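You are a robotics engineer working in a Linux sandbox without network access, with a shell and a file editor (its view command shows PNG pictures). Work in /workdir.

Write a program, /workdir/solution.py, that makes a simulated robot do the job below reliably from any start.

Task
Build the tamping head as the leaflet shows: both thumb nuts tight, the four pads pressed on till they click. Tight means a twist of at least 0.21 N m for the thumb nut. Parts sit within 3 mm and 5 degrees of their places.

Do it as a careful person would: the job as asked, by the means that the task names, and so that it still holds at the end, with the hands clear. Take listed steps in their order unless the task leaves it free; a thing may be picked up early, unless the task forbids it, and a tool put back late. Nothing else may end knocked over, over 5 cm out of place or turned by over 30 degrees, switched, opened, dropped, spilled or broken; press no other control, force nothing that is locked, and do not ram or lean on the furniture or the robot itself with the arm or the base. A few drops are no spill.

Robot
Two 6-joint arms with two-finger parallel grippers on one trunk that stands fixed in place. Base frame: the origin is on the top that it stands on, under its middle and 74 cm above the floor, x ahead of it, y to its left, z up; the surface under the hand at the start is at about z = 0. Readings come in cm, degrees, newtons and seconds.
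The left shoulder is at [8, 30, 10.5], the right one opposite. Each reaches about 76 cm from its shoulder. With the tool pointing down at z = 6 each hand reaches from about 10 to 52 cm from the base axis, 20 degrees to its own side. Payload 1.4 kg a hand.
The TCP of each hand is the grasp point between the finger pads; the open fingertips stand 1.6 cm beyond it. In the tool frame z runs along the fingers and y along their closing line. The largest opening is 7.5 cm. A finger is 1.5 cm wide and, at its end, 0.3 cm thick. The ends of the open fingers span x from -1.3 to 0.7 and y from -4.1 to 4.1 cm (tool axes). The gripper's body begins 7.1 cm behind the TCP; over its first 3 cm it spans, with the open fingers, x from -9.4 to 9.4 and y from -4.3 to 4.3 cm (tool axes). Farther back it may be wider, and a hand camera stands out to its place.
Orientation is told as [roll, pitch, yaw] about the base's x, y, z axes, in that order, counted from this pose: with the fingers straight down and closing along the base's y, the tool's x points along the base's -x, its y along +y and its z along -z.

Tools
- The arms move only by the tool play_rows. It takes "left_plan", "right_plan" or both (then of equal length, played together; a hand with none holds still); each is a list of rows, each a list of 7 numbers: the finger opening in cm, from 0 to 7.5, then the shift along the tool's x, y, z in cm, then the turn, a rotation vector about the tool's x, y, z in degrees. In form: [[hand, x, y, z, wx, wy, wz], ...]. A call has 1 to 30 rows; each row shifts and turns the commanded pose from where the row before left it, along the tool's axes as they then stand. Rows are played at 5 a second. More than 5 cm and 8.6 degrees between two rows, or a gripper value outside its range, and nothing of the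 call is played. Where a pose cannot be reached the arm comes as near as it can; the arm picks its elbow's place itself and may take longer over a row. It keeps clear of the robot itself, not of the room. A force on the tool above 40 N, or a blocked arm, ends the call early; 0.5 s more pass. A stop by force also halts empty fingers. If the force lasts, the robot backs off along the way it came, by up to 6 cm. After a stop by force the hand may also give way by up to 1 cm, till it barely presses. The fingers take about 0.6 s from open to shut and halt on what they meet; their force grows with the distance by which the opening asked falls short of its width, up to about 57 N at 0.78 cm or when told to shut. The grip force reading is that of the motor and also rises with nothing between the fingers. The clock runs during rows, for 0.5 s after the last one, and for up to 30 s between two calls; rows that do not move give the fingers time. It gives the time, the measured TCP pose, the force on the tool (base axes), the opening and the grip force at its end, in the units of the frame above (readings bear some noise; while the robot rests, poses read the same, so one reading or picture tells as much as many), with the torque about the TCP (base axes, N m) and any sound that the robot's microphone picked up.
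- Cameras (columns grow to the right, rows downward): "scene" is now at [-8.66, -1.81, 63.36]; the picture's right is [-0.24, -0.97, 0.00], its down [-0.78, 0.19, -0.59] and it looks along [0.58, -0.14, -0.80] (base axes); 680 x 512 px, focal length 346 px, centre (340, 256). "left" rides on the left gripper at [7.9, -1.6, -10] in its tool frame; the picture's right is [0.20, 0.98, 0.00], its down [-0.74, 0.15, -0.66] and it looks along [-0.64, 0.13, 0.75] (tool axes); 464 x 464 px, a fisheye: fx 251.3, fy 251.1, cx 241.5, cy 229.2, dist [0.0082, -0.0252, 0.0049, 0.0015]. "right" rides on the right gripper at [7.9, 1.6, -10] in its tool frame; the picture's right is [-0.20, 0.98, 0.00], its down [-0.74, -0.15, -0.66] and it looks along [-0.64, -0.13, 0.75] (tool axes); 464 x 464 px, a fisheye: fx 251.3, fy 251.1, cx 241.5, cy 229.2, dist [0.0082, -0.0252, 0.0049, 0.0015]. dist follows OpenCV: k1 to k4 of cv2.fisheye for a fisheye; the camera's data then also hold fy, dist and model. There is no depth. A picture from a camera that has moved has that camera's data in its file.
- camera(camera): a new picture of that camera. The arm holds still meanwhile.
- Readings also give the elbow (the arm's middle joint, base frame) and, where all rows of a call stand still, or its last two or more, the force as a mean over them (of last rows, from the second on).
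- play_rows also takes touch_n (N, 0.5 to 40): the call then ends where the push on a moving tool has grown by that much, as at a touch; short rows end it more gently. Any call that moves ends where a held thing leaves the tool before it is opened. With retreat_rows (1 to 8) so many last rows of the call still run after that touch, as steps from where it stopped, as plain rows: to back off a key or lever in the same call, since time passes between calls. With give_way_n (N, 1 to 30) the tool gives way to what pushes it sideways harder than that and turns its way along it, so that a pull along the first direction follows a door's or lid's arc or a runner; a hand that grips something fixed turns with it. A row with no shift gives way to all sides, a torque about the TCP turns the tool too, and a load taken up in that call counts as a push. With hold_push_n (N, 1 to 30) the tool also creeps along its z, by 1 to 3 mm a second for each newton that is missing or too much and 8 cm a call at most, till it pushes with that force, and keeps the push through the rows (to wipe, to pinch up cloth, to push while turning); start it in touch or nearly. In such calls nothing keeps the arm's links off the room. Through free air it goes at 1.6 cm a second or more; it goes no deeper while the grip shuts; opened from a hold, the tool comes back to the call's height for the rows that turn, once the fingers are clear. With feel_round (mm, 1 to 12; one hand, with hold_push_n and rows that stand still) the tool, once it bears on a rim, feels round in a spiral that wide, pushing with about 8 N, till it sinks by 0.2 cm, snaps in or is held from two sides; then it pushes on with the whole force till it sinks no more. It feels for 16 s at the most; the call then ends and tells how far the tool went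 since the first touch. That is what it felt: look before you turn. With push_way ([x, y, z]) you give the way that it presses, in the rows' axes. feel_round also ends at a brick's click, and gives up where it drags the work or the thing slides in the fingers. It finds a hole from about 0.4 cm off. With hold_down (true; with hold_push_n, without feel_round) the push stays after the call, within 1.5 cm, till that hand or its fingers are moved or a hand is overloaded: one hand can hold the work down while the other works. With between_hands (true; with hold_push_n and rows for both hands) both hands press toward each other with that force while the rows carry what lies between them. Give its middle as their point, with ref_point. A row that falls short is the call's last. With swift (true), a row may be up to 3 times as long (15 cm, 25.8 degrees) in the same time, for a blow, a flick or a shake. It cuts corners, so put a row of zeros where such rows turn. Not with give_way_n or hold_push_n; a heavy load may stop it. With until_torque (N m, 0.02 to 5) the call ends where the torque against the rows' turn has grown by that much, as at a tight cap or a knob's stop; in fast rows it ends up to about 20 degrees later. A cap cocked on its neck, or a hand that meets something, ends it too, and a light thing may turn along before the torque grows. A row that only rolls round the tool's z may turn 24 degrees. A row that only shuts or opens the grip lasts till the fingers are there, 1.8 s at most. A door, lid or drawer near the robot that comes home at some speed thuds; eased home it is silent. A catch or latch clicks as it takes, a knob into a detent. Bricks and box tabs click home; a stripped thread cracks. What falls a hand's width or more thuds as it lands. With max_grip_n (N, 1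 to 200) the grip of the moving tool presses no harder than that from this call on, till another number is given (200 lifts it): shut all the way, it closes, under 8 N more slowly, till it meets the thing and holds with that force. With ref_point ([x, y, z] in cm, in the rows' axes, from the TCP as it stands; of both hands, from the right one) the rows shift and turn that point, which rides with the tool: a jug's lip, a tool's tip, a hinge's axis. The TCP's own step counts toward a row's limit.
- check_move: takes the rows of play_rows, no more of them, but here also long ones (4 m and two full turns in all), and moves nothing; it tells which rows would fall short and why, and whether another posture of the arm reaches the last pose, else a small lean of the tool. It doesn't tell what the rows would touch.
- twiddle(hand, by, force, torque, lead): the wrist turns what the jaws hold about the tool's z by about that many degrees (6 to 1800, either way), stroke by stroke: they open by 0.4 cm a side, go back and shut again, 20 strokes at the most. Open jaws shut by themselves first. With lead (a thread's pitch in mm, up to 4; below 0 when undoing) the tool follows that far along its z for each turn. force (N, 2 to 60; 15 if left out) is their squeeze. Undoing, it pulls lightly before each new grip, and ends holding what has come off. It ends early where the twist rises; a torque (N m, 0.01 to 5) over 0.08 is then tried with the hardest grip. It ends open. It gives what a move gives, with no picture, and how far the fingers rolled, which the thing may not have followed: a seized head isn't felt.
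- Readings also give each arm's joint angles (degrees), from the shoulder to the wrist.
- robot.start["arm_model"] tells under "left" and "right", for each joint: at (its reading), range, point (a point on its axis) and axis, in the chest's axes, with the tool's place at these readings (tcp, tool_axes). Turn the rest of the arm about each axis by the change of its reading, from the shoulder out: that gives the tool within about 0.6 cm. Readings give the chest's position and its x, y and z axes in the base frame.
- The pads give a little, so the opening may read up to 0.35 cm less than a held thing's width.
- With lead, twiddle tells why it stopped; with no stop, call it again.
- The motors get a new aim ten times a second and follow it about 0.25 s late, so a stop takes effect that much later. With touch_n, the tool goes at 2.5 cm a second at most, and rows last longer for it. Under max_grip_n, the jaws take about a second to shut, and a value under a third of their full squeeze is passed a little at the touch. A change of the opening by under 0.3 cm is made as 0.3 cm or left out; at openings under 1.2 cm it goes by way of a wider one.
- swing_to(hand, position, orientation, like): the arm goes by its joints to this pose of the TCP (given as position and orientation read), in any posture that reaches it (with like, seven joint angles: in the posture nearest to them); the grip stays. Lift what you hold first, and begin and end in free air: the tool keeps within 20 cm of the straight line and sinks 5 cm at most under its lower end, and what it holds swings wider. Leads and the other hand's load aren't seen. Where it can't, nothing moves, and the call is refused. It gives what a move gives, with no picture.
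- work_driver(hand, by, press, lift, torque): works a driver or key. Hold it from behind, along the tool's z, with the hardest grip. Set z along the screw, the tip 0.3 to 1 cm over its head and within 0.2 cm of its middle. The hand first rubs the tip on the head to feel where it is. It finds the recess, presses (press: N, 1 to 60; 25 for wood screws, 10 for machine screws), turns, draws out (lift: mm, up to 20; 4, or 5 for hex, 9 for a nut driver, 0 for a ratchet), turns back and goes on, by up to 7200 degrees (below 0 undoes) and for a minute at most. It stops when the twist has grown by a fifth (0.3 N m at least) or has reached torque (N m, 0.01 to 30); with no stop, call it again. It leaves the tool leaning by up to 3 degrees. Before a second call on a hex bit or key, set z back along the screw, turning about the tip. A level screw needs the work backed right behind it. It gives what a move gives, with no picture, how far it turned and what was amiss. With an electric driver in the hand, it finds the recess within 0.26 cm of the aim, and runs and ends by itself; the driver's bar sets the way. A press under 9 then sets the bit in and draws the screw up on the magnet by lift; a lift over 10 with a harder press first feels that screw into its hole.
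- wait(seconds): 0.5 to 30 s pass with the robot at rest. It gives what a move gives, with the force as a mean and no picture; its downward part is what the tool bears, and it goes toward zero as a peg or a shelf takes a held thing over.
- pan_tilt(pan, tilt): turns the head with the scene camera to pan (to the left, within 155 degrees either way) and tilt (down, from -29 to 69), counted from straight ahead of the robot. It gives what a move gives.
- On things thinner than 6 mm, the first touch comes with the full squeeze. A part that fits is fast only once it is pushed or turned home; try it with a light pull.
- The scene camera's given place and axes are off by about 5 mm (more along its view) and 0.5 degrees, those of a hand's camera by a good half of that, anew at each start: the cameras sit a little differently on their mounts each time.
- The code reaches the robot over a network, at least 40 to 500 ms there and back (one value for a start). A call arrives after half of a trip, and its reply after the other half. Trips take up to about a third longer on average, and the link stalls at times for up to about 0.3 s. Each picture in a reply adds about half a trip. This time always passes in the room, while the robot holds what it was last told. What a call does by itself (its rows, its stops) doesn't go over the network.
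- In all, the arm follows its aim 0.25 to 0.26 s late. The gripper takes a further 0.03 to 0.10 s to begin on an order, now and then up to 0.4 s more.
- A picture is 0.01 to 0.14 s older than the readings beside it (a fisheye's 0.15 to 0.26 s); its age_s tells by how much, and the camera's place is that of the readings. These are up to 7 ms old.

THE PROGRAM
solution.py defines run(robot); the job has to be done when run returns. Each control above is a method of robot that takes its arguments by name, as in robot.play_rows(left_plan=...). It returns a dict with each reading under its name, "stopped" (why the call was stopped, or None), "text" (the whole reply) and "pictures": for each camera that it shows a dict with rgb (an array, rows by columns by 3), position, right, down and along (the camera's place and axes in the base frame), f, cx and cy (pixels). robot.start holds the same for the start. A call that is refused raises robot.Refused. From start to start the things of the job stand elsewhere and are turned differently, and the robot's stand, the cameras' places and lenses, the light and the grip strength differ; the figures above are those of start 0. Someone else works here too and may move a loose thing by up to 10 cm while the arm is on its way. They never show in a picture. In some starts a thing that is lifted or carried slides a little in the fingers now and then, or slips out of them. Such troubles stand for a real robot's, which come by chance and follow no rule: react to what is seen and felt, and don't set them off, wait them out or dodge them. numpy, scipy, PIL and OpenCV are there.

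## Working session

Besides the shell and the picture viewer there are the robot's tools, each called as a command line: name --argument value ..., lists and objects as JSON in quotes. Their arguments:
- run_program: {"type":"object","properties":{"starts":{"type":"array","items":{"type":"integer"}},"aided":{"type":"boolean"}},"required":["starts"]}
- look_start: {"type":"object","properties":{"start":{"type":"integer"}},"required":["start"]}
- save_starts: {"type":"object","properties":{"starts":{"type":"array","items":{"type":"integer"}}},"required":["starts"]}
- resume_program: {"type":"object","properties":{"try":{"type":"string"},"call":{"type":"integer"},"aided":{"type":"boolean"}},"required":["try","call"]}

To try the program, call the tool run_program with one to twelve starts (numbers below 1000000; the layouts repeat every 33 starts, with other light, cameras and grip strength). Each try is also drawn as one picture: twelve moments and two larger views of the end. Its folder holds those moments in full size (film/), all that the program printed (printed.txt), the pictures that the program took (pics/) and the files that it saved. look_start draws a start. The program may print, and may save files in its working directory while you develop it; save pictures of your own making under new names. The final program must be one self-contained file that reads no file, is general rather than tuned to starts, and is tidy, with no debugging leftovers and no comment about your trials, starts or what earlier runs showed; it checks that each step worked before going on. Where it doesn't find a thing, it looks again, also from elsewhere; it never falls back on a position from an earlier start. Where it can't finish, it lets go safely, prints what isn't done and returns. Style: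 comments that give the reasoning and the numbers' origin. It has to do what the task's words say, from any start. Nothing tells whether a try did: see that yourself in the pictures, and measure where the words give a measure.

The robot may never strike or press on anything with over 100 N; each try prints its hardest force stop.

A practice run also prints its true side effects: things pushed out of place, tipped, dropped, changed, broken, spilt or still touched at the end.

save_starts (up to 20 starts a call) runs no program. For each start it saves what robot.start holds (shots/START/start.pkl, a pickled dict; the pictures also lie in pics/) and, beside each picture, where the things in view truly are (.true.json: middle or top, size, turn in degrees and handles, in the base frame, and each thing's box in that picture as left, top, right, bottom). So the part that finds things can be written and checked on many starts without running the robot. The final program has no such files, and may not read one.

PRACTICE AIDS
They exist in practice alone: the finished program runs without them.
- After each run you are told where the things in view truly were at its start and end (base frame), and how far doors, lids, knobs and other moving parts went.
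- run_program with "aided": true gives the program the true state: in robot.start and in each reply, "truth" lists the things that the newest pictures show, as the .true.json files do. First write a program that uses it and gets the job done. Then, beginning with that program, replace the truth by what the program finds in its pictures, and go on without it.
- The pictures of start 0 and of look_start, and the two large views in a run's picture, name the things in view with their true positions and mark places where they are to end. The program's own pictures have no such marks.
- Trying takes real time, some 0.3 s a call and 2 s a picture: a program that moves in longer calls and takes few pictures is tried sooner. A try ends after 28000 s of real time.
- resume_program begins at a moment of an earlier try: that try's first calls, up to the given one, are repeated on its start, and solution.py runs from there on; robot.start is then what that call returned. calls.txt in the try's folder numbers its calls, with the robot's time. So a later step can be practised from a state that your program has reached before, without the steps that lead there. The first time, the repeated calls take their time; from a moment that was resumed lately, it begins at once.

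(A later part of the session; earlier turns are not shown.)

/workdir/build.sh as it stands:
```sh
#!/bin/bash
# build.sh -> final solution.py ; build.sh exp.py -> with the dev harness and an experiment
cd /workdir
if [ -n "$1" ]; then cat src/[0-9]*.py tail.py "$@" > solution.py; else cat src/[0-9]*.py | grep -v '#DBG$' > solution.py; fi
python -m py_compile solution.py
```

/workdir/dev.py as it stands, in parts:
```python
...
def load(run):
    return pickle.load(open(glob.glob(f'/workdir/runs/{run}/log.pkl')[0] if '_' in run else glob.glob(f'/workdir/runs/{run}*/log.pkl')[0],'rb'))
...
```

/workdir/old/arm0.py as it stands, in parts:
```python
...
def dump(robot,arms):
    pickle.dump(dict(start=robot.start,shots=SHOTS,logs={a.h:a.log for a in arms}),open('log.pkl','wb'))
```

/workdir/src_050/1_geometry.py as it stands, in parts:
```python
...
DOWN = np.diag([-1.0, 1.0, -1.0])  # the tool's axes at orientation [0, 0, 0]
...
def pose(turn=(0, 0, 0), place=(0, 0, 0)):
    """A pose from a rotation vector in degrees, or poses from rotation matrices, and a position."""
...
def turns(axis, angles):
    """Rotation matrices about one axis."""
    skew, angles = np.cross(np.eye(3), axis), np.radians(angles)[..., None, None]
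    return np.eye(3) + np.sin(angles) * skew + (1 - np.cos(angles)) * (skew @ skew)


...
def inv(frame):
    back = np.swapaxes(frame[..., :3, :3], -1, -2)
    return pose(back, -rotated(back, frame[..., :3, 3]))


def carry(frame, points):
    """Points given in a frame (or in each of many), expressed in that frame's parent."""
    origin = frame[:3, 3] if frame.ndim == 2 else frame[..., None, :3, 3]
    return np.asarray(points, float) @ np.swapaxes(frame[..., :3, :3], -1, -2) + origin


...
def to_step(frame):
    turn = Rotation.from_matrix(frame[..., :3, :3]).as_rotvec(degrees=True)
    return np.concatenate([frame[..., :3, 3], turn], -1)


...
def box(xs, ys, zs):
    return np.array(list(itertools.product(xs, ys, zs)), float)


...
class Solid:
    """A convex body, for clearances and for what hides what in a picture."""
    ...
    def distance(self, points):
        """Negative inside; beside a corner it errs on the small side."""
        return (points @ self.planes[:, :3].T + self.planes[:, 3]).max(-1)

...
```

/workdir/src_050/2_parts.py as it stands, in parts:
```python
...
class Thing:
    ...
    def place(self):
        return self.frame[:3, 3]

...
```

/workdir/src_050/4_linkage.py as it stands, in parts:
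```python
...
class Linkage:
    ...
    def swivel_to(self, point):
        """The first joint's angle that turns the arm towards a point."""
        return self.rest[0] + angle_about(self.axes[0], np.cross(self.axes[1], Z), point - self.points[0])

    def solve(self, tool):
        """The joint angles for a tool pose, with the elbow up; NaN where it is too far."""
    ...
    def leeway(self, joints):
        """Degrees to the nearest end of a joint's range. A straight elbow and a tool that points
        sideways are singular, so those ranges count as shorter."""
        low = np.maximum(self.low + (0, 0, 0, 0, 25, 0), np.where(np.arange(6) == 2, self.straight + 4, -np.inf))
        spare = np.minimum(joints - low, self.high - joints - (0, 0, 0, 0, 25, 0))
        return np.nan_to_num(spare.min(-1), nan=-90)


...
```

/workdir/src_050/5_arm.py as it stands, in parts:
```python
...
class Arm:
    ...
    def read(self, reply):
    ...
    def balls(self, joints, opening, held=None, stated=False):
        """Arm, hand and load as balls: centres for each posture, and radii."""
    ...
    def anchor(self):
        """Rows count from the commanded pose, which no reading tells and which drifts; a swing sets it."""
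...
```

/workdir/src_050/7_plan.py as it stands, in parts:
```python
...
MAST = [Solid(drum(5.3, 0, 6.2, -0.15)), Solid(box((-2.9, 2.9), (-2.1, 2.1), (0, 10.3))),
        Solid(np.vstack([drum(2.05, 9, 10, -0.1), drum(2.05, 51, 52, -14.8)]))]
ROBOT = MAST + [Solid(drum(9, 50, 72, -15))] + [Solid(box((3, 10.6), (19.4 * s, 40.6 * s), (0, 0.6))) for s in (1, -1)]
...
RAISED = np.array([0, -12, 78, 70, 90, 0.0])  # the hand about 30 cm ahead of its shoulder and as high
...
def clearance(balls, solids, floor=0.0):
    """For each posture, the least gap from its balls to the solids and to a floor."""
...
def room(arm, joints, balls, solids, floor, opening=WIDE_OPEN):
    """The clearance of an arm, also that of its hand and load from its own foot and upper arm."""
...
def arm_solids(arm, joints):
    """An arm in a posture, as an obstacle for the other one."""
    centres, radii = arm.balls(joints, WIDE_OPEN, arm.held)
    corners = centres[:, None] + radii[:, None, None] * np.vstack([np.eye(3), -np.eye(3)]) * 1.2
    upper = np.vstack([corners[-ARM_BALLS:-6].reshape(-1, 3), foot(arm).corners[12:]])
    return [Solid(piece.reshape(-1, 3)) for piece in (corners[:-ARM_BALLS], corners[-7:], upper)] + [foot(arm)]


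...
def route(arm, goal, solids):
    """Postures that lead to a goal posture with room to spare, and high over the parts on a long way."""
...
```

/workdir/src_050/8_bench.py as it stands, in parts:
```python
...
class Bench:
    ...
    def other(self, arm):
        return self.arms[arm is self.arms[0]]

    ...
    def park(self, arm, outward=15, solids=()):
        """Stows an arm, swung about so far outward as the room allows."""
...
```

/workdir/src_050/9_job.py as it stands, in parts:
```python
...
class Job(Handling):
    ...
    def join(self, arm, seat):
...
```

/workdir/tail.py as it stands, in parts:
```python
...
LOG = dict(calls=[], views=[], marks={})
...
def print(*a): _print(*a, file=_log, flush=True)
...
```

```bash
cd /workdir; grep -h "#[0-9]* \(play_rows\|swing_to\)" runs/04[0-9]_*/log.txt | sed -E 's/[0-9.]+/N/g' | cut -c1-260 | sort | uniq -c | sort -rn | head -24
```

```text
      8   #N swing_to REFUSED it found no way there; nothing moved
```

```bash
cd /workdir && grep -l check_move *.py old/* 2>/dev/null; for f in $(grep -l check_move e*.py); do echo "-- $f"; cat $f; done; cat p2.py | head -60; cat dev.py | head -40
```

```text
e5.py
-- e5.py
import re
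def main(robot):
    job=Job(robot);rng=np.random.default_rng(int(robot.start['pictures']['scene']['f']*100))
    for a in job.arms: a.anchor()
    for a in job.arms: job.park(a,10)
    for a in job.arms: a.anchor()
    LOG['probes']=P=[];LOG['start']=robot.start
    for arm in job.arms[::-1]:
      K=arm.linkage;o=job.other(arm);sg=np.sign(K.points[0][1]);n=0
      far=np.array([K.swivel_to(np.array([40,0,0.])),*RAISED[1:]])
      while n<230:
        az=np.radians(rng.uniform(-50,150))*sg;d=np.array([np.cos(az),np.sin(az),0])
        z=rng.choice([1.5,3,5,8,12,18,25]);aim=np.array([rng.uniform(-4,4)-z*.3,rng.uniform(-4,4),z])
        R=turns(Z,rng.uniform(0,360))@turns(Y,-rng.choice([-20,0,0,0,10,20,40,60]))@DOWN
        ts=np.arange(20,-1,-1.);T=pose(R,aim+ts[:,None]*d);J=K.solve(T);ok=K.leeway(J)>3
        g=np.where(ok,room(arm,np.nan_to_num(J),arm.balls(np.nan_to_num(J),7.5),ROBOT[:4],-9),-9)
        own=room(arm,np.nan_to_num(J),arm.balls(np.nan_to_num(J),7.5),[],-9)
        ok&=own>1.5
        c=np.flatnonzero((g>=3.99)&ok)
        if not len(c): continue
        i=c[-1];j=i
        while j+1<len(ts) and ok[j+1] and abs(J[j+1]-J[j]).max()<15 and g[j]>-3.5: j+=1
        if g[j]>-1.5: continue
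        mid=far.copy();mid[4:]=J[i,4:]
        up=J[i].copy();up[1]-=10
        path=np.vstack([np.linspace(arm.command,mid,7),np.linspace(mid,up,9)[1:],J[i][None]]);path=np.clip(path,*K.limits)
        fine=pose(R,np.linspace(T[i,:3,3],T[j,:3,3],15)[1:]);tools=np.concatenate([K.place(path),fine])
        op=rng.choice([7.5,5.8,3.0])
        rows=np.c_[np.full(len(tools)-1,op),to_step(inv(tools[:-1])@tools[1:])]
        try: r=robot._r.check_move(**{arm.side+'_plan':rows.tolist()})
        except robot.Refused as e: print('REF',e);n+=1;continue
        P.append(dict(side=arm.side,tools=tools[1:],text=r['text'],op=op));n+=1
        if n<4: print(r['text'][:600])
    arm=job.arms[1]
    for pts in ([[0,0,0],[0,0,25]],[[-5,0,15],[-10,0,45]]):
      for q in lookouts(arm,np.array(pts,float),job.obstacles(arm),3,(18,30)):
        try: job.travel(arm,q);arm.look()
        except Trouble as e: print(e)
from patch import sub
sub('7_plan.py',
("def overlook(", "def route("),
'''def overlook(arm, tool, solids):
    """A posture about straight above a tool pose, with the hand and its load over all loose parts, and
    with the mat under that pose well within the picture."""
    changes = box(range(-44, 1, 2), range(-15, 31, 5), range(-25, 46, 5))
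    joints = arm.linkage.solve(tool) + np.insert(changes, [0, 3, 3], 0, 1)
    balls, tools = arm.balls(joints, WIDE_OPEN, arm.held), arm.linkage.place(joints)
    cost = length(tools[:, :3, 3] - tool[:3, 3] - 8 * Z) + length(to_step(inv(tool) @ tools)[:, 3:]) / 8
    cost += np.maximum(off_axis(tools @ arm.mount, [tool[:3, 3] * (1, 1, 0)]) - 33, 0) / 2
    cost += 4 * np.maximum(2.5 - room(arm, joints, balls, solids, 7.5), 0)
    return joints[np.argmin(cost + 9 * np.maximum(4 - arm.linkage.leeway(joints), 0))]


''',
"def overlook(", '''def off_axis(cameras, points):
    """For each camera pose, how many degrees off its axis the outermost of some points lies."""
    return np.degrees(np.arccos(unit(carry(inv(cameras), points))[..., 2])).max(-1)


def overlook(''',
"""    local = carry(inv(cameras), points)
    off = np.degrees(np.arccos(unit(local)[..., 2])).max(1)
    away = length(local.mean(1))
""", """    off, away = off_axis(cameras, points), length(cameras[:, :3, 3] - points.mean(0))
""",
"""    A steep lean brings the camera down to the mat, unless the part is taken near its top.\"\"\"""",
"""    A steep lean brings the camera down among the things on the mat, unless the part is taken near its top.\"\"\"""",
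"np.minimum(2.4 + 8.4", "np.minimum(4.2 + 8.4")
sub('2_parts.py', "box((-22.5, 22.5), (-1.2, 21), [0]), box((-22.5, 22.5), (14.2, 18), [27.5])", "box((-22, 22), (-1.2, 21), [0]), box((-22, 22), (14.2, 18), [27.5])")
import glob,pickle,json,time
for _f in sorted(glob.glob('/workdir/src/[0-9]*.py')): exec(compile(open(_f).read(),_f,'exec'))
from PIL import Image
np.set_printoptions(precision=2,suppress=True,linewidth=170)
def save(a,f): Image.fromarray(np.clip(a,0,255).astype(np.uint8)).save(f)
def crop(v,items,size=300,span=None,dots=True):
    """items: list of (frame,outline); zoomed crop with the samples drawn"""
    D=[(v.visible(f,o),*v.drawn(f,v.visible(f,o))) for f,o in items];P=np.vstack([d[1] for d in D])
    if not len(P): return np.zeros((size,size,3),np.uint8)
    c=(P.min(0)+P.max(0))/2;span=span or (P.max(0)-P.min(0)).max()*1.25+8;k=size/span
    A=np.array([[k,0,size/2-k*c[0]],[0,k,size/2-k*c[1]]]);im=np.clip(cv2.warpAffine(v.image,A,(size,size),flags=cv2.INTER_CUBIC),0,255).astype(np.uint8)
    for e,p,n in D:
        if not len(e) or not dots: continue
        f,st=v.edges_near(p,n,e[:,9:],2);ok=(st>1)&(abs(((f-p)*n).sum(1))<1)
        for q,o in zip(p,ok): cv2.circle(im,tuple(np.int32((q@A[:,:2].T+A[:,2])*16)),16,(0,255,0) if o else (255,0,0),-1,cv2.LINE_AA,4)
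    return im
def sheet(ims,cols,f='v/a.png'):
    ims=list(ims)+[ims[0]*0]*(-len(ims)%cols);save(np.vstack([np.hstack(ims[i:i+cols]) for i in range(0,len(ims),cols)]),f)
KN={'cylinder barrel':BARREL,'piston rod':ROD,'tamping pad':PAD,'thumb nut':NUT,'guide plate':PLATE,'air manifold':MANIFOLD}

def truth(s):
    T={}
    for c in('scene','left','right'):
        for t in json.load(open(f'/workdir/shots/{s}/pics/000_{c}.true.json'))['things']:
            if t['name'] in KN: T[tuple(t['centre'])]=Thing(KN[t['name']],pose((0,0,t['yaw']),(*t['centre'][:2],0)))
    return list(T.values())
def load(run):
    return pickle.load(open(glob.glob(f'/workdir/runs/{run}/log.pkl')[0] if '_' in run else glob.glob(f'/workdir/runs/{run}*/log.pkl')[0],'rb'))
def asview(r,k=-1):
    v=View(r['pic']);f=r['fits'][k] if r['fits'] else None
    v.frame=f['camera'] if f else r['tool']@r['mount']
    if f: v.blockers=[Solid(*b) for b in f['blockers']]
    return v
def show(r,ks=None,size=300,span=None,dots=True):
    """a recorded view with its recorded fits; ks: which fits to zoom on (None: whole picture)"""
    im=View(r['pic']).image;F=r['fits'] if ks is None else [r['fits'][k] for k in ks]
    P=np.vstack([f['px'] for f in F]+[np.zeros((0,2))])
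    if ks is None or not len(P): c=np.array([232,232.]);span=464
    else: c=(P.min(0)+P.max(0))/2;span=span or (P.max(0)-P.min(0)).max()*1.3+10
    k=size/span;A=np.array([[k,0,size/2-k*c[0]],[0,k,size/2-k*c[1]]]);im=np.clip(cv2.warpAffine(im,A,(size,size),flags=cv2.INTER_CUBIC),0,255).astype(np.uint8)
```

```bash
cd /workdir && cat > q.py <<'EOF'
import pickle, glob, re, collections, numpy as np
C=collections.Counter(); S=[]
for f in sorted(glob.glob('runs/04[3-9]_*/log.pkl')):
    txt=open(f[:-3]+'txt').read()
    if 'stopped on its way' not in txt and 'barred' not in txt and 'holds the hand' not in txt and 'not get down' not in txt: continue
    L=pickle.load(open(f,'rb'))
    for i,(n,k,kw,r) in enumerate(L['calls']):
        if k=='play_rows' and (r['stopped'] or 'out of reach' in r['text']) and 'until_torque' not in kw:
            odd=' | '.join(l for l in r['text'].split('\n') if l and (l.split(':')[0] not in r or l.startswith('stopped')))
            C[re.sub(r'[0-9.]+','N',odd)[:330]]+=1
            side='left' if kw.get('left_plan') else 'right'
            S.append((f.split('/')[1], n, side, r[side+'_position'], r[side+'_joint angles'], r[side+'_finger_gap'], len(kw[side+'_plan']), odd))
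for k,v in C.most_common(): print(v,k)
pickle.dump(S,open('stops.pkl','wb'))
for s in S[-40:]: print(*s[:7], s[7][9:90])
EOF
time python q.py
```

```text
12 
047_start206 695 left [6.92, -15.32, 5.91] [84.4, 29.3, 0.0, 83.7, 47.5, 66.4, -50.5] 6.79 8 
047_start206 708 right [7.08, -13.13, 4.86] [59.8, -28.4, 0.0, 146.1, 62.1, 49.4, -104.4] 5.7 9 
047_start206 723 left [6.65, -15.73, 4.52] [88.7, 32.2, 0.0, 81.4, 46.0, 81.3, -29.2] 6.79 10 
047_start206 725 left [6.65, -15.72, 4.51] [88.7, 32.2, 0.0, 81.4, 46.0, 81.2, -29.2] 6.79 10 
047_start206 727 left [6.72, -15.72, 4.5] [88.6, 32.2, 0.0, 81.5, 45.9, 81.2, -29.2] 6.79 10 
047_start206 736 left [6.53, -15.85, 8.56] [80.5, 40.5, 0.0, 60.9, 76.5, 80.8, 91.2] 5.67 7 
049_start305 740 left [6.95, -14.93, 7.65] [83.8, 31.1, 0.0, 76.5, 57.6, 64.0, -58.9] 6.75 7 
049_start305 750 right [7.07, -13.08, 4.86] [60.2, -29.2, 0.0, 146.4, 61.5, 49.8, -104.1] 5.71 9 
049_start305 764 left [6.57, -15.65, 4.55] [88.6, 31.7, 0.0, 82.3, 45.2, 80.9, -28.8] 6.75 10 
049_start305 766 left [6.53, -15.65, 4.53] [88.6, 31.7, 0.0, 82.3, 45.2, 80.8, -28.8] 6.75 10 
049_start305 768 left [6.53, -15.65, 4.52] [88.6, 31.7, 0.0, 82.3, 45.2, 80.8, -28.8] 6.75 10 
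049_start305 777 left [6.51, -15.62, 8.71] [80.5, 39.8, 0.0, 61.7, 76.4, 80.7, 91.2] 5.71 8 
real	0m0.615s
user	0m0.380s
sys	0m0.270s
```

```bash
cd /workdir && cat > q.py <<'EOF'
import pickle
L=pickle.load(open('runs/049_start305/log.pkl','rb'))
for n,k,kw,r in L['calls']:
    if n in (740,750,764,777): print(n, [l for l in r['text'].split('\n') if not l.startswith(('left_','right_','chest','head','time'))], r['stopped'])
P=pickle.load(open('probe.pkl','rb')); print(type(P), len(P))
import glob
for f in glob.glob('runs/031*/log.pkl')[:1]:
    P=pickle.load(open(f,'rb'))['probes']; print(len(P))
    for p in P[:4]: print(p['text'][:900]); print('--')
EOF
python q.py; grep -n "plan pad\|TROUBLE" runs/049_start305/log.txt | tail -14; grep -n "^def \|^class \|    def " src/8_bench.py
```

```text
740 ["left hand out of reach, approached as far as the arm can: row 3 (row 3: the arm would meet the robot's body; short by 1.4 cm and 2.0 degrees)", "left joints allow a turn about the tool's z of: [50.0, -180.0]"] None
750 ["right hand out of reach, approached as far as the arm can: row 5 (row 5: the arm would meet the robot's body; short by 0.3 cm and 1.0 degrees)", "right joints allow a turn about the tool's z of: [60.0, -10.0]"] None
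764 ["left hand out of reach, approached as far as the arm can: row 4 (row 4: the arm would meet the robot's body; short by 0.3 cm and 0.0 degrees)", "left joints allow a turn about the tool's z of: [0.0, -50.0]"] None
777 ["left hand out of reach, approached as far as the arm can: row 3 (row 3: the arm would meet the robot's body; short by 0.5 cm and 0.0 degrees)", "left joints allow a turn about the tool's z of: [60.0, -20.0]"] None
<class 'tuple'> 3
460
right hand would fall short: row 12, 13, 14, 15, 16, 17, 18, 19, 20, 21, 22, 23, 24, 25, 26, 27, 28, 29 (row 12: the arm would meet the robot's body; short by 4.0 cm and 7.0 degrees; no clear posture reaches the last pose from here)
--
right hand would fall short: row 11, 12, 13, 14, 15, 16, 17, 18, 19, 20, 21, 22, 23, 24, 25, 26, 27, 28, 29 (row 11: the arm would meet the robot's body; short by 6.8 cm and 11.0 degrees; no clear posture reaches the last pose from here)
--
right hand would fall short: row 26, 27, 28, 29 (row 26: the arm would meet the robot's body; short by 0.8 cm and 0.0 degrees; no clear posture reaches the last pose from here; it does with the tool turned by [30.0, 1.0, 0.0] degrees about the base axes)
--
right hand would fall short: row 11, 12, 13, 14, 15, 16, 17, 18, 19, 20, 21, 22, 23, 24, 25, 26, 27, 28, 29 (row 11: the arm would meet the robot's body; short by 3.3 cm and 5.0 degrees; no clear posture reaches the last pose from here)
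--
228:plan pad 0.5 left [ 25.96 -21.07] 0 20 9.0
230:TROUBLE a pad rests otherwise than it seemed to 669 ~~~~~~~~~~^^^^^^^^^^^^^^^^^
233:plan pad 0.6 right [ 19.5  -14.15] 0 20 -9.0
245:plan pad 1.8 left [ 20.93 -23.3 ] 0 30 9.0
260:plan pad 4.1 left [  6.98 -15.27] 0 30 3.0
261:TROUBLE the left arm was stopped on its way 741 ~~~~~~~~~~~^^^^^^^^^^^^^^^^^^
264:plan pad 3.8 right [  6.8 -15.1] 0 40 3.0
265:TROUBLE the way to a place is barred 751 ^^^^^^^^^^^^^^^^^^^^^^^^^^^^^^^^^^^^^^^^
268:plan pad 5.4 left [  7.05 -15.35] 0 20 3.0
269:TROUBLE the hand does not get down to a pad 769 ~~~~~~~~~^^^^^^^^^^^^^^^^^
272:plan pad 6.4 left [  6.83 -15.14] 0 -10 3.0
273:TROUBLE the left arm was stopped on its way 778 ~~~~~~~~~~~^^^^^^^^^^^^^^^^^^
276:plan pad 7.3 right [  6.81 -15.11] 0 -20 (array([ 28., -18.]), 0)
285:plan pad 0.7 left [ 28.14 -17.94] 0 20 3.0
15:def standing(thing, doubt):
22:def levelled(frame, tilt=0, z=None):
28:def attitudes(part):
34:def stock(sightings, wanted, least, known):
49:class Bench:
52:    def __init__(self, robot):
63:    def other(self, arm):
66:    def ready_arms(self):
69:    def parts(self, kind):
72:    def work(self):
75:    def work_solids(self, arm, *without):
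79:    def loose_solids(self, *without):
82:    def fixtures(self, arm, *without):
87:    def obstacles(self, arm):
93:    def travel(self, arm, goal):
97:    def park(self, arm, outward=15, solids=()):
111:    def make_room(self, arm, joints):
117:    def lacking(self):
122:    def unfound(self):
125:    def strike_off(self, part):
130:    def head_view(self, pan, tilt):
136:    def survey(self):
164:    def find_manifold(self):
181:    def calibrate(self, arm):
196:    def sight_work(self, arm, view):
203:    def refine(self, arm, view, thing, doubt):
224:    def look_around(self, arm, place):
251:    def visit(self, place):
261:    def search(self, kind):
```

```bash
cd /workdir && cat src/8_bench.py
```

```text
# ---------------------------------------------------------------------------- the bench

PARTS = {BARREL: 4, ROD: 4, PLATE: 1, NUT: 2, PAD: 4}
FURNITURE = {LEAFLET: 1, CARTON: 3, HOLDER: 1}
# How far the arms are swung outward (at first they are only drawn up), and the head's pans and tilts.
SURVEY = [(None, [(0, 50), (-45, 60), (45, 60)]), (-20, [(-80, 60), (80, 60)]), (40, [(-30, 45), (30, 45)])]
NOOKS = [(42, 45, 0), (15, 48, 0), (-2, 12, 0), (50, 14, 0), (24, 14, 0)]  # where a hand looks, on its own side
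SURE = 0.8  # a thing in plain sight scores about 1, and look-alikes stay under this
# Till a nut pushes it home, the plate may hang wedged on a stud, by 2 degrees, with its other end on a barrel.
HANGS = [pose(turns(Y, angle), 0.37 * Z) for angle in (2, -2)]


def standing(thing, doubt):
    """The covariance, in its own frame, of a thing that rests on the mat."""
    yaw = doubt * (2.5 if thing.kind.symmetry else 12 if thing.tilt % 180 else 0.01)
    turn = np.kron(np.eye(2), thing.frame[:3, :3])
    return turn.T @ deviations(doubt, doubt, 0.06, 0.1, 0.1, yaw) @ turn


def levelled(frame, tilt=0, z=None):
    """The frame with its y axis level and its z axis at just this tilt."""
    turn = turns(Z, heading(frame[:3, 1]) - 90) @ turns(Y, tilt)
    return pose(turn, (*frame[:2, 3], frame[2, 3] if z is None else z))


def attitudes(part):
    """The part as it might rest at its site."""
    return [Thing(part.kind, part.kind.resting(tilt, yaw, part.site)) for tilt in part.kind.tilts
            for yaw in (range(0, 360, 30) if tilt % 180 else [0])]


def stock(sightings, wanted, least, known):
    """The likeliest things among sightings from several views, each at the mean of its places."""
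    things = []
    for score, thing in sorted(sightings, key=lambda sighting: -sighting[0]):
        if score < least or sum(other.kind is thing.kind for other in things) >= wanted.get(thing.kind, 0):
            continue
        twins = [other.place for other_score, other in sightings
                 if (other.kind, other.tilt) == (thing.kind, thing.tilt) and other_score > 0.9 * score
                 and length(other.place - thing.place) < 3]
        thing = Thing(thing.kind, pose(thing.frame[:3, :3], np.mean(twins, 0)))
        if not any(clash(thing, other) for other in things + known):
            things.append(thing)
    return things


class Bench:
    """What stands where, and how the arms get about between it."""

    def __init__(self, robot):
        self.robot = robot
        self.arms = [SeeingArm(robot, side) for side in ('left', 'right')]
        self.furniture = []
        self.loose = []  # parts on the mat
        self.fitted = []  # parts on the manifold, in its frame
        self.stood = []  # places where parts have been taken from the mat
        self.slipped = []  # places over which parts have left a hand, not yet looked at
        self.ghosts = []  # parts that were not where they were thought to be
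        self.mislaid = False  # whether a part has gone from where it was known to be

    def other(self, arm):
        return self.arms[arm is self.arms[0]]

    def ready_arms(self):
        return [arm for arm in self.arms if arm.calibrated]

    def parts(self, kind):
        return [thing for thing in self.loose if thing.kind is kind]

    def work(self):
        return [Thing(MANIFOLD, np.eye(4))] + self.fitted

    def work_solids(self, arm, *without):
        work = [] if arm.manifold is None else self.work()
        return [solid for thing in work if thing not in without for solid in thing.solids(arm.manifold)]

    def loose_solids(self, *without):
        return [solid for thing in self.loose if thing not in without for solid in thing.solids()]

    def fixtures(self, arm, *without):
        """All that is in an arm's way, but for the moving links of the other one."""
        return (self.loose_solids(*without) + self.work_solids(arm, *without) + ROBOT + [foot(self.other(arm))]
                + [solid for thing in self.furniture if thing not in without for solid in thing.solids()])

    def obstacles(self, arm):
        other = self.other(arm)
        return self.fixtures(arm) + arm_solids(other, other.joints)

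    # ---- getting about

    def travel(self, arm, goal):
        if not arm.follow(route(arm, goal, self.obstacles(arm))):
            raise Trouble(f'the {arm.side} arm was stopped on its way')

    def park(self, arm, outward=15, solids=()):
        """Stows an arm, swung about so far outward as the room allows."""
        shoulder = arm.linkage.points[0]
        postures = np.tile(STOWED, (25, 1))
        postures[:, 0] = arm.joints[0]
        if outward is not None:
            postures[:, 0] = arm.linkage.swivel_to(shoulder + turns(Z, np.sign(shoulder[1]) * outward) @ X)
        aside = np.arange(-12, 13) * 7.5
        postures[:, 0] += aside
        gaps = clearance(arm.balls(postures, WIDE_OPEN, arm.held), self.obstacles(arm) + list(solids))
        goal = postures[np.argmax(gaps - abs(aside) / 100)]
        if abs(goal - arm.joints).max() > 6:
            self.travel(arm, goal)

    def make_room(self, arm, joints):
        """Parks the other arm where it leaves room for a posture of this one."""
        self.park(self.other(arm), solids=arm_solids(arm, joints))

    # ---- looking from the head

    def lacking(self):
        """How many parts of each kind are neither fitted nor in a hand."""
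        placed = self.fitted + [arm.held for arm in self.arms if arm.held]
        return {kind: count - sum(thing.kind is kind for thing in placed) for kind, count in PARTS.items()}

    def unfound(self):
        return [kind for kind, count in self.lacking().items() if count > len(self.parts(kind))]

    def strike_off(self, part):
        self.loose.remove(part)
        self.ghosts.append(part)
        self.mislaid = True

    def head_view(self, pan, tilt):
        self.robot.pan_tilt(pan=pan, tilt=tilt)
        view = View(self.robot.camera(camera='scene')['pictures']['scene'])
        view.blockers = MAST
        return view

    def survey(self):
        """Finds the loose parts, and the first time all else. Where one is missed, the arms may have hidden it."""
        first, sightings, self.mislaid = self.arms[0].manifold is None, [], False
        kinds = [kind for kind, count in self.lacking().items() if count] + ([MANIFOLD, *FURNITURE] if first else [])
        for outward, looks in SURVEY:
            for arm in self.arms:
                self.park(arm, outward)
            for pan, tilt in looks:
                view = self.head_view(pan, tilt)
                view.blockers = MAST + ([] if first else self.work_solids(self.arms[0]))
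                sightings += [(score - 0.1 * sum(clash(thing, ghost) for ghost in self.ghosts), thing)
                              for score, thing in spot(view, kinds, (35, 0), 65)]
            if first:  # the leaflet faces the robot from beyond the parts
                sightings = [(score, thing) for score, thing in sightings
                             if thing.kind is not LEAFLET or inv(thing.frame)[1, 3] < -25]
                self.furniture = stock(sightings, FURNITURE, 0.6, [])
                for manifold in stock(sightings, {MANIFOLD: 1}, SURE, []):
                    for arm in self.arms:
                        arm.manifold = manifold.frame
            if self.arms[0].manifold is not None:
                known = self.furniture + [Thing(MANIFOLD, self.arms[0].manifold)]
                self.loose = stock(sightings, self.lacking(), SURE if looks is not SURVEY[-1][1] else 0.4, known)
                print('survey', outward, [k.name for k in self.unfound()], [(t.kind.name, *t.place[:2].round().tolist()) for t in self.furniture])  #DBG
                if not self.unfound() and any(thing.kind is LEAFLET for thing in self.furniture):
                    return
        if self.arms[0].manifold is None:
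            raise Trouble('the manifold is nowhere to be seen')

    def find_manifold(self):
        """Someone may have moved it by up to 10 cm. Both arms then have to look at it anew."""
        for arm in self.arms:
            self.park(arm)
        was = self.arms[0].manifold
        view = self.head_view(float(heading(was[:3, 3] + 15 * X)), 52)
        fits = [view.find(was, joint_outline(self.work()), deviations(distance, distance, 0.4, 0.5, 0.5, 2 * distance))
                for distance in (1.5, 4.5)]
        best = max(fits, key=lambda fit: fit.share)
        print('find manifold', to_step(inv(was) @ best.frame), best.share)  #DBG
        for arm in self.arms:
            arm.calibrated = False
            if best.good(0.4):
                arm.manifold = levelled(best.frame, z=0)

    # ---- looking from a hand

    def calibrate(self, arm):
        """Shows the manifold to the hand's camera from unlike postures, to learn the arm's errors."""
        arm.loosen(1.0, 1.8)
        arm.opening = WIDE_OPEN
        ends = carry(arm.manifold, box((-15.5, 15.5), [0], [DECK]))
        self.park(self.other(arm))
        fingers, seen = False, 0
        for joints in lookouts(arm, ends, self.obstacles(arm), 7, (15, 28)):
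            self.travel(arm, joints)
            view = arm.look()
            fingers = fingers or arm.sight_fingers(view)
            seen += self.sight_work(arm, view) is not None
        arm.calibrated = fingers and seen >= 4
        print('calibrated', arm.side, fingers, seen, arm.errors[:6], to_step(arm.manifold))  #DBG

    def sight_work(self, arm, view):
        view.blockers = arm.in_the_way() + self.loose_solids() + (arm.held.solids(arm.tool) if arm.held else [])
        works, kinds = [self.work()], [thing.kind for thing in self.fitted]
        for hang in HANGS if PLATE in kinds and kinds.count(NUT) < 2 else []:
            works.append([Thing(PLATE, thing.frame @ hang) if thing.kind is PLATE else thing for thing in self.work()])
        return arm.sight_manifold(view, [joint_outline(work) for work in works])

    def refine(self, arm, view, thing, doubt):
        """Finds just where and how a thing rests on the mat. Tells whether it is there, or None if out of sight."""
        view.blockers = (arm.in_the_way() + self.loose_solids(thing) + self.work_solids(arm) + MAST
                         + (arm.held.solids(arm.tool) if arm.held else []))
        if len(view.visible(thing.frame, thing.outline)) < 22:
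            return None
        fit, tilt = arm.sight(view, thing.frame, thing.outline, standing(thing, doubt)), thing.tilt
        if thing.kind is PLATE:  # its bushes repeat, so the outline may have caught on the wrong ones
            rivals = [arm.sight(view, fit.frame @ shift(x), thing.outline, standing(thing, 0.3)) for x in (-6, 6)]
            fit = max([fit] + [rival for rival in rivals if rival.good(0.45)], key=lambda rival: rival.surplus)
        # It may rest in another way. A fallen part has to fit far better, as one that stands can look much like it.
        least = max(fit.share + (0.05 if tilt else 0.15), 0.72 if fit.good(0.45) else 0.62)
        for other in attitudes(thing) if thing.kind.fallen and least < 1 else []:
            rival = arm.sight(view, other.frame, other.outline, standing(other, 1.0))
            if rival.good(least, 30):
                fit, tilt, least = rival, other.tilt, rival.share + (0 if other.tilt else 0.15)
                print('  rests', thing.kind.name, thing.tilt, '->', tilt, '%.2f' % rival.share, self.robot.n)  #DBG
        if fit.good(0.45):
            thing.frame, thing.doubt = levelled(fit.frame, tilt), 0.4
        return fit.good(0.45)

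    def look_around(self, arm, place):
        """Brings the parts around a place up to date, as someone may have moved one. Returns those
        that should be in sight and are not."""
        view = arm.look()
        for thing in self.furniture:
            if thing.kind.outline and thing.solids()[0].distance(place) < 10:
                self.refine(arm, view, thing, thing.doubt)
        around = sorted((thing for thing in self.loose if length((thing.place - place)[:2]) < 15),
                        key=lambda thing: length(thing.place - place))
        gone = [thing for thing in around if self.refine(arm, view, thing, thing.doubt) is False]
        kinds = {thing.kind for thing in gone} | set(self.unfound())
        view.blockers = arm.in_the_way() + self.work_solids(arm) + MAST
        for score, seen in spot(view, kinds, place, 32) if kinds else []:
            known = [thing for thing in self.loose + self.furniture if thing not in gone]
            known.append(Thing(MANIFOLD, arm.manifold))
            if score < 0.4 or any(clash(seen, thing) for thing in known) or not self.refine(arm, view, seen, 0.5):
                continue
            was = [thing for thing in gone if thing.kind is seen.kind]
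            if was:
                thing = min(was, key=lambda thing: length(thing.place - seen.place))
                print('moved', thing.kind.name, thing.place, seen.place)  #DBG
                thing.frame = seen.frame
                gone.remove(thing)
            elif seen.kind in self.unfound():
                self.loose.append(seen)
        return gone

    def visit(self, place):
        """Looks around a place from on high. Parts that are missed there are struck off."""
        arm = min(self.arms, key=lambda arm: length(arm.stated.points[0] - place) + 20 * (not arm.calibrated))
        self.park(self.other(arm))
        for joints in lookouts(arm, place + 9 * circle(4), self.obstacles(arm), 1, (20, 30)):
            self.travel(arm, joints)
            for thing in self.look_around(arm, place):
                self.strike_off(thing)
        self.park(arm)

    def search(self, kind):
        """Looks for the parts of a kind where one has slipped, then from the head, and then from the hands."""
        while self.slipped:
            self.visit(self.slipped.pop())
            self.mislaid = bool(self.unfound())
        if self.mislaid or not self.parts(kind):
            self.survey()
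        nooks = [np.array(nook) * (1, side, 1) for nook in NOOKS for side in (1, -1)]
        for place in [ghost.site for ghost in self.ghosts[-1:]] + nooks:
            if kind in self.unfound():
                self.visit(place)
        if not self.parts(kind):
            raise Trouble(f'no {kind.name} is to be seen')
```

```bash
cd /workdir && cat > q.py <<'EOF'
exec(open('dev.py').read())
S=pickle.load(open('stops.pkl','rb'))
class R: pass
for run,n,side,p,j,gap,_,_ in S[6:]:
    L=load(run); r=R(); r.start=L['marks']['ready']['start']; job=Job(r)
    arm=job.arms[side=='right']; o=job.other(arm)
    rep=[c for c in L['calls'] if c[0]==n][0][3]
    q=np.array(j)[arm.linkage.moving]; qo=np.array(rep[o.side+'_joint angles'])[o.linkage.moving]
    c,rad=arm.balls(q,gap,stated=True)
    print(run,n,side,p,'other',qo)
    names=['foot','block','tube','head','plateL','plateR','ohand','ofore','oupper','ofoot']
    for nm,s in zip(names,ROBOT+arm_solids(o,qo)):
        d=s.distance(c)-rad; i=d.argmin()
        if d[i]<4: print('    ',nm,'%.2f'%d[i],'ball',i,'of',len(rad),c[i],carry(inv(arm.stated.place(q)),c[i]),'%.1f'%rad[i])
    print('     own %.2f'%room(arm,q[None],arm.balls(q[None],gap),[],-9,gap)[0])
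print(arm.stated.points, o.stated.points)
EOF
python q.py
```

```text
049_start305 740 left [6.95, -14.93, 7.65] other [ -0.7 -25.6  55.   65.1  90.3  -2.1]
     oupper 1.78 ball 52 of 99 [  6.4  -20.83  16.68] [-7.75  4.62 -6.  ] 1.3
     ofoot 1.67 ball 62 of 99 [  6.56 -20.85  18.11] [-8.35  4.72 -7.3 ] 1.4
     own 4.00
049_start305 750 right [7.07, -13.08, 4.86] other [-15.3 -25.5  54.3  67.8  91.8   1.7]
     plateR 3.02 ball 13 of 99 [  6.45 -16.03   3.87] [0.55 3.15 0.1 ] 0.3
     own 2.33
049_start305 764 left [6.57, -15.65, 4.55] other [ 59.8 -24.3  54.6  65.1  89.9  -1.7]
     plateR 2.11 ball 1 of 99 [  9.7  -17.43   2.91] [0.63 3.52 1.65] 0.2
     oupper 0.21 ball 62 of 99 [  8.   -22.04  14.65] [-8.35  4.72 -7.3 ] 1.4
     ofoot 0.89 ball 62 of 99 [  8.   -22.04  14.65] [-8.35  4.72 -7.3 ] 1.4
     own 4.00
049_start305 766 left [6.53, -15.65, 4.53] other [ 59.8 -24.3  54.6  65.   89.9  -1.7]
     plateR 2.10 ball 1 of 99 [  9.67 -17.43   2.9 ] [0.63 3.52 1.65] 0.2
     oupper 0.21 ball 62 of 99 [  7.98 -22.04  14.65] [-8.35  4.72 -7.3 ] 1.4
     ofoot 0.88 ball 62 of 99 [  7.98 -22.04  14.65] [-8.35  4.72 -7.3 ] 1.4
     own 4.00
049_start305 768 left [6.53, -15.65, 4.52] other [ 59.8 -24.3  54.6  65.   89.9  -1.7]
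     plateR 2.10 ball 1 of 99 [  9.67 -17.43   2.9 ] [0.63 3.52 1.65] 0.2
     oupper 0.21 ball 62 of 99 [  7.98 -22.04  14.65] [-8.35  4.72 -7.3 ] 1.4
     ofoot 0.88 ball 62 of 99 [  7.98 -22.04  14.65] [-8.35  4.72 -7.3 ] 1.4
     own 4.00
049_start305 777 left [6.51, -15.62, 8.71] other [ 14.2 -25.2  56.2  64.3  90.1  -1.8]
     oupper 3.28 ball 51 of 99 [  7.71 -19.17  13.19] [ 0.18 -3.9  -4.4 ] 1.1
     ofoot 3.67 ball 71 of 99 [  8.36 -19.26  16.04] [ 0.03 -4.2  -7.3 ] 1.4
     own 4.00
[[ 5.99 30.01  6.4 ]
 [ 7.99 29.98 10.49]
 [19.11 29.85 34.44]
 [44.23 29.54 36.72]
 [48.17 29.5  29.32]
 [44.22 29.5  25.79]] [[  5.99 -29.99   6.4 ]
 [  7.99 -29.96  10.49]
 [  9.77 -29.94  36.83]
 [ 35.   -29.65  36.79]
 [ 38.95 -29.61  29.39]
 [ 35.   -29.6   25.86]]
```

```bash
cd /workdir && cat >> q.py <<'EOF'
print()
for run,n,side,p,j,gap,_,_ in S:
    L=load(run); r=R(); r.start=L['marks']['ready']['start']; job=Job(r)
    arm=job.arms[side=='right']; q=np.array(j)[arm.linkage.moving]; c,rad=arm.balls(q,gap,stated=True)
    print(n, ['%.2f'%(Solid(box((3,10.6),(-19.4,-40.6),(0,h))).distance(c)-rad).min() for h in (0.6,2,4,5.5,6.7,8)])
EOF
python q.py | tail -12
cat > e13.py <<'EOF'
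def main(robot):
    job=Job(robot);rng=np.random.default_rng(int(robot.start['pictures']['scene']['f']*100))
    for a in job.arms: a.anchor()
    for a in job.arms: job.park(a,rng.choice([15,-20,-50]))
    for a in job.arms: a.anchor()
    LOG['probes']=P=[];LOG['start']=robot.start
    BIG=[Solid(box((3,10.6),(19.4*s,40.6*s),(0,4))) for s in (1,-1)]
    for arm in job.arms[::-1]:
      K=arm.linkage;o=job.other(arm);n=0
      far=np.array([K.swivel_to(np.array([40,0,0.])),*RAISED[1:]])
      others=arm_solids(o,o.joints)
      while n<200:
        sg=rng.choice([-1,1]); aim=np.array([rng.uniform(-3,15),sg*rng.uniform(15,26),rng.choice([1.5,3,3,5,8])])
        az=np.radians(rng.uniform(-100,100)); d=Z if rng.random()<0.5 else np.array([np.sin(az),-sg*np.cos(az),0])
        R=turns(Z,rng.uniform(0,360))@turns(Y,-rng.choice([-30,-20,-10,0,0,10,20,30,40]))@DOWN
        ts=np.arange(14,-1,-1.);T=pose(R,aim+ts[:,None]*d);J=K.solve(T);ok=K.leeway(J)>3
        if ok.sum()<5: continue
        J0=np.nan_to_num(J); B=arm.balls(J0,7.5)
        ok&=clearance(B,MAST,-9)>1.5
        g=np.where(ok,room(arm,J0,B,BIG+others,-9),-9)
        c=np.flatnonzero((g>=2.9)&ok)
        if not len(c): continue
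        i=c[-1]
        while i>0 and i>c[-1]-2 and ok[i-1] and g[i-1]>=g[i]-.05: i-=1
        j=i
        while j+1<len(ts) and ok[j+1] and abs(J[j+1]-J[j]).max()<15 and g[j]>-2: j+=1
        if g[j]>0.3 or j-i<3: continue
        mid=far.copy();mid[4:]=J[i,4:]
        try: way=route(arm,J[i],ROBOT+BIG+others)
        except Trouble: continue
        path=np.vstack([arm.command,way[np.linspace(0,len(way)-1,14).round().astype(int)]]);path=np.clip(path,*K.limits)
        fine=pose(R,np.linspace(T[i,:3,3],T[j,:3,3],17)[1:]);tools=np.concatenate([K.place(path),fine])
        rows=np.c_[np.full(len(tools)-1,7.5),to_step(inv(tools[:-1])@tools[1:])]
        try: r=robot._r.check_move(**{arm.side+'_plan':rows.tolist()})
        except robot.Refused as e: print('REF',e);n+=1;continue
        P.append(dict(side=arm.side,tools=tools[1:],text=r['text'],other=o.reading));n+=1
        if n<12:
            print(r['text'][:400])
            for k in (14,30):
                t=time.time()
                try: print('   single',k,robot._r.check_move(**{arm.side+'_plan':[[7.5,*to_step(inv(tools[0])@tools[k])]]})['text'][:400],'%.1f'%(time.time()-t))
                except robot.Refused as e: print('REF',e)
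EOF
./build.sh e13.py
```

```text
695 ['3.43', '2.03', '0.50', '0.42', '0.18', '-0.11']
708 ['2.97', '2.32', '1.50', '0.85', '0.05', '-0.61']
723 ['2.14', '1.06', '0.75', '0.27', '0.04', '-0.36']
725 ['2.13', '1.06', '0.74', '0.27', '0.04', '-0.36']
727 ['2.09', '1.02', '0.70', '0.23', '0.05', '-0.35']
736 ['6.09', '4.74', '2.74', '1.24', '0.22', '0.16']
740 ['5.09', '3.69', '1.69', '0.81', '0.70', '0.45']
750 ['3.02', '2.41', '1.45', '0.80', '0.12', '-0.65']
764 ['2.11', '1.07', '0.73', '0.26', '0.09', '-0.23']
766 ['2.10', '1.07', '0.73', '0.26', '0.08', '-0.23']
768 ['2.10', '1.07', '0.73', '0.26', '0.08', '-0.23']
777 ['6.33', '4.93', '2.93', '1.43', '0.46', '0.38']
```

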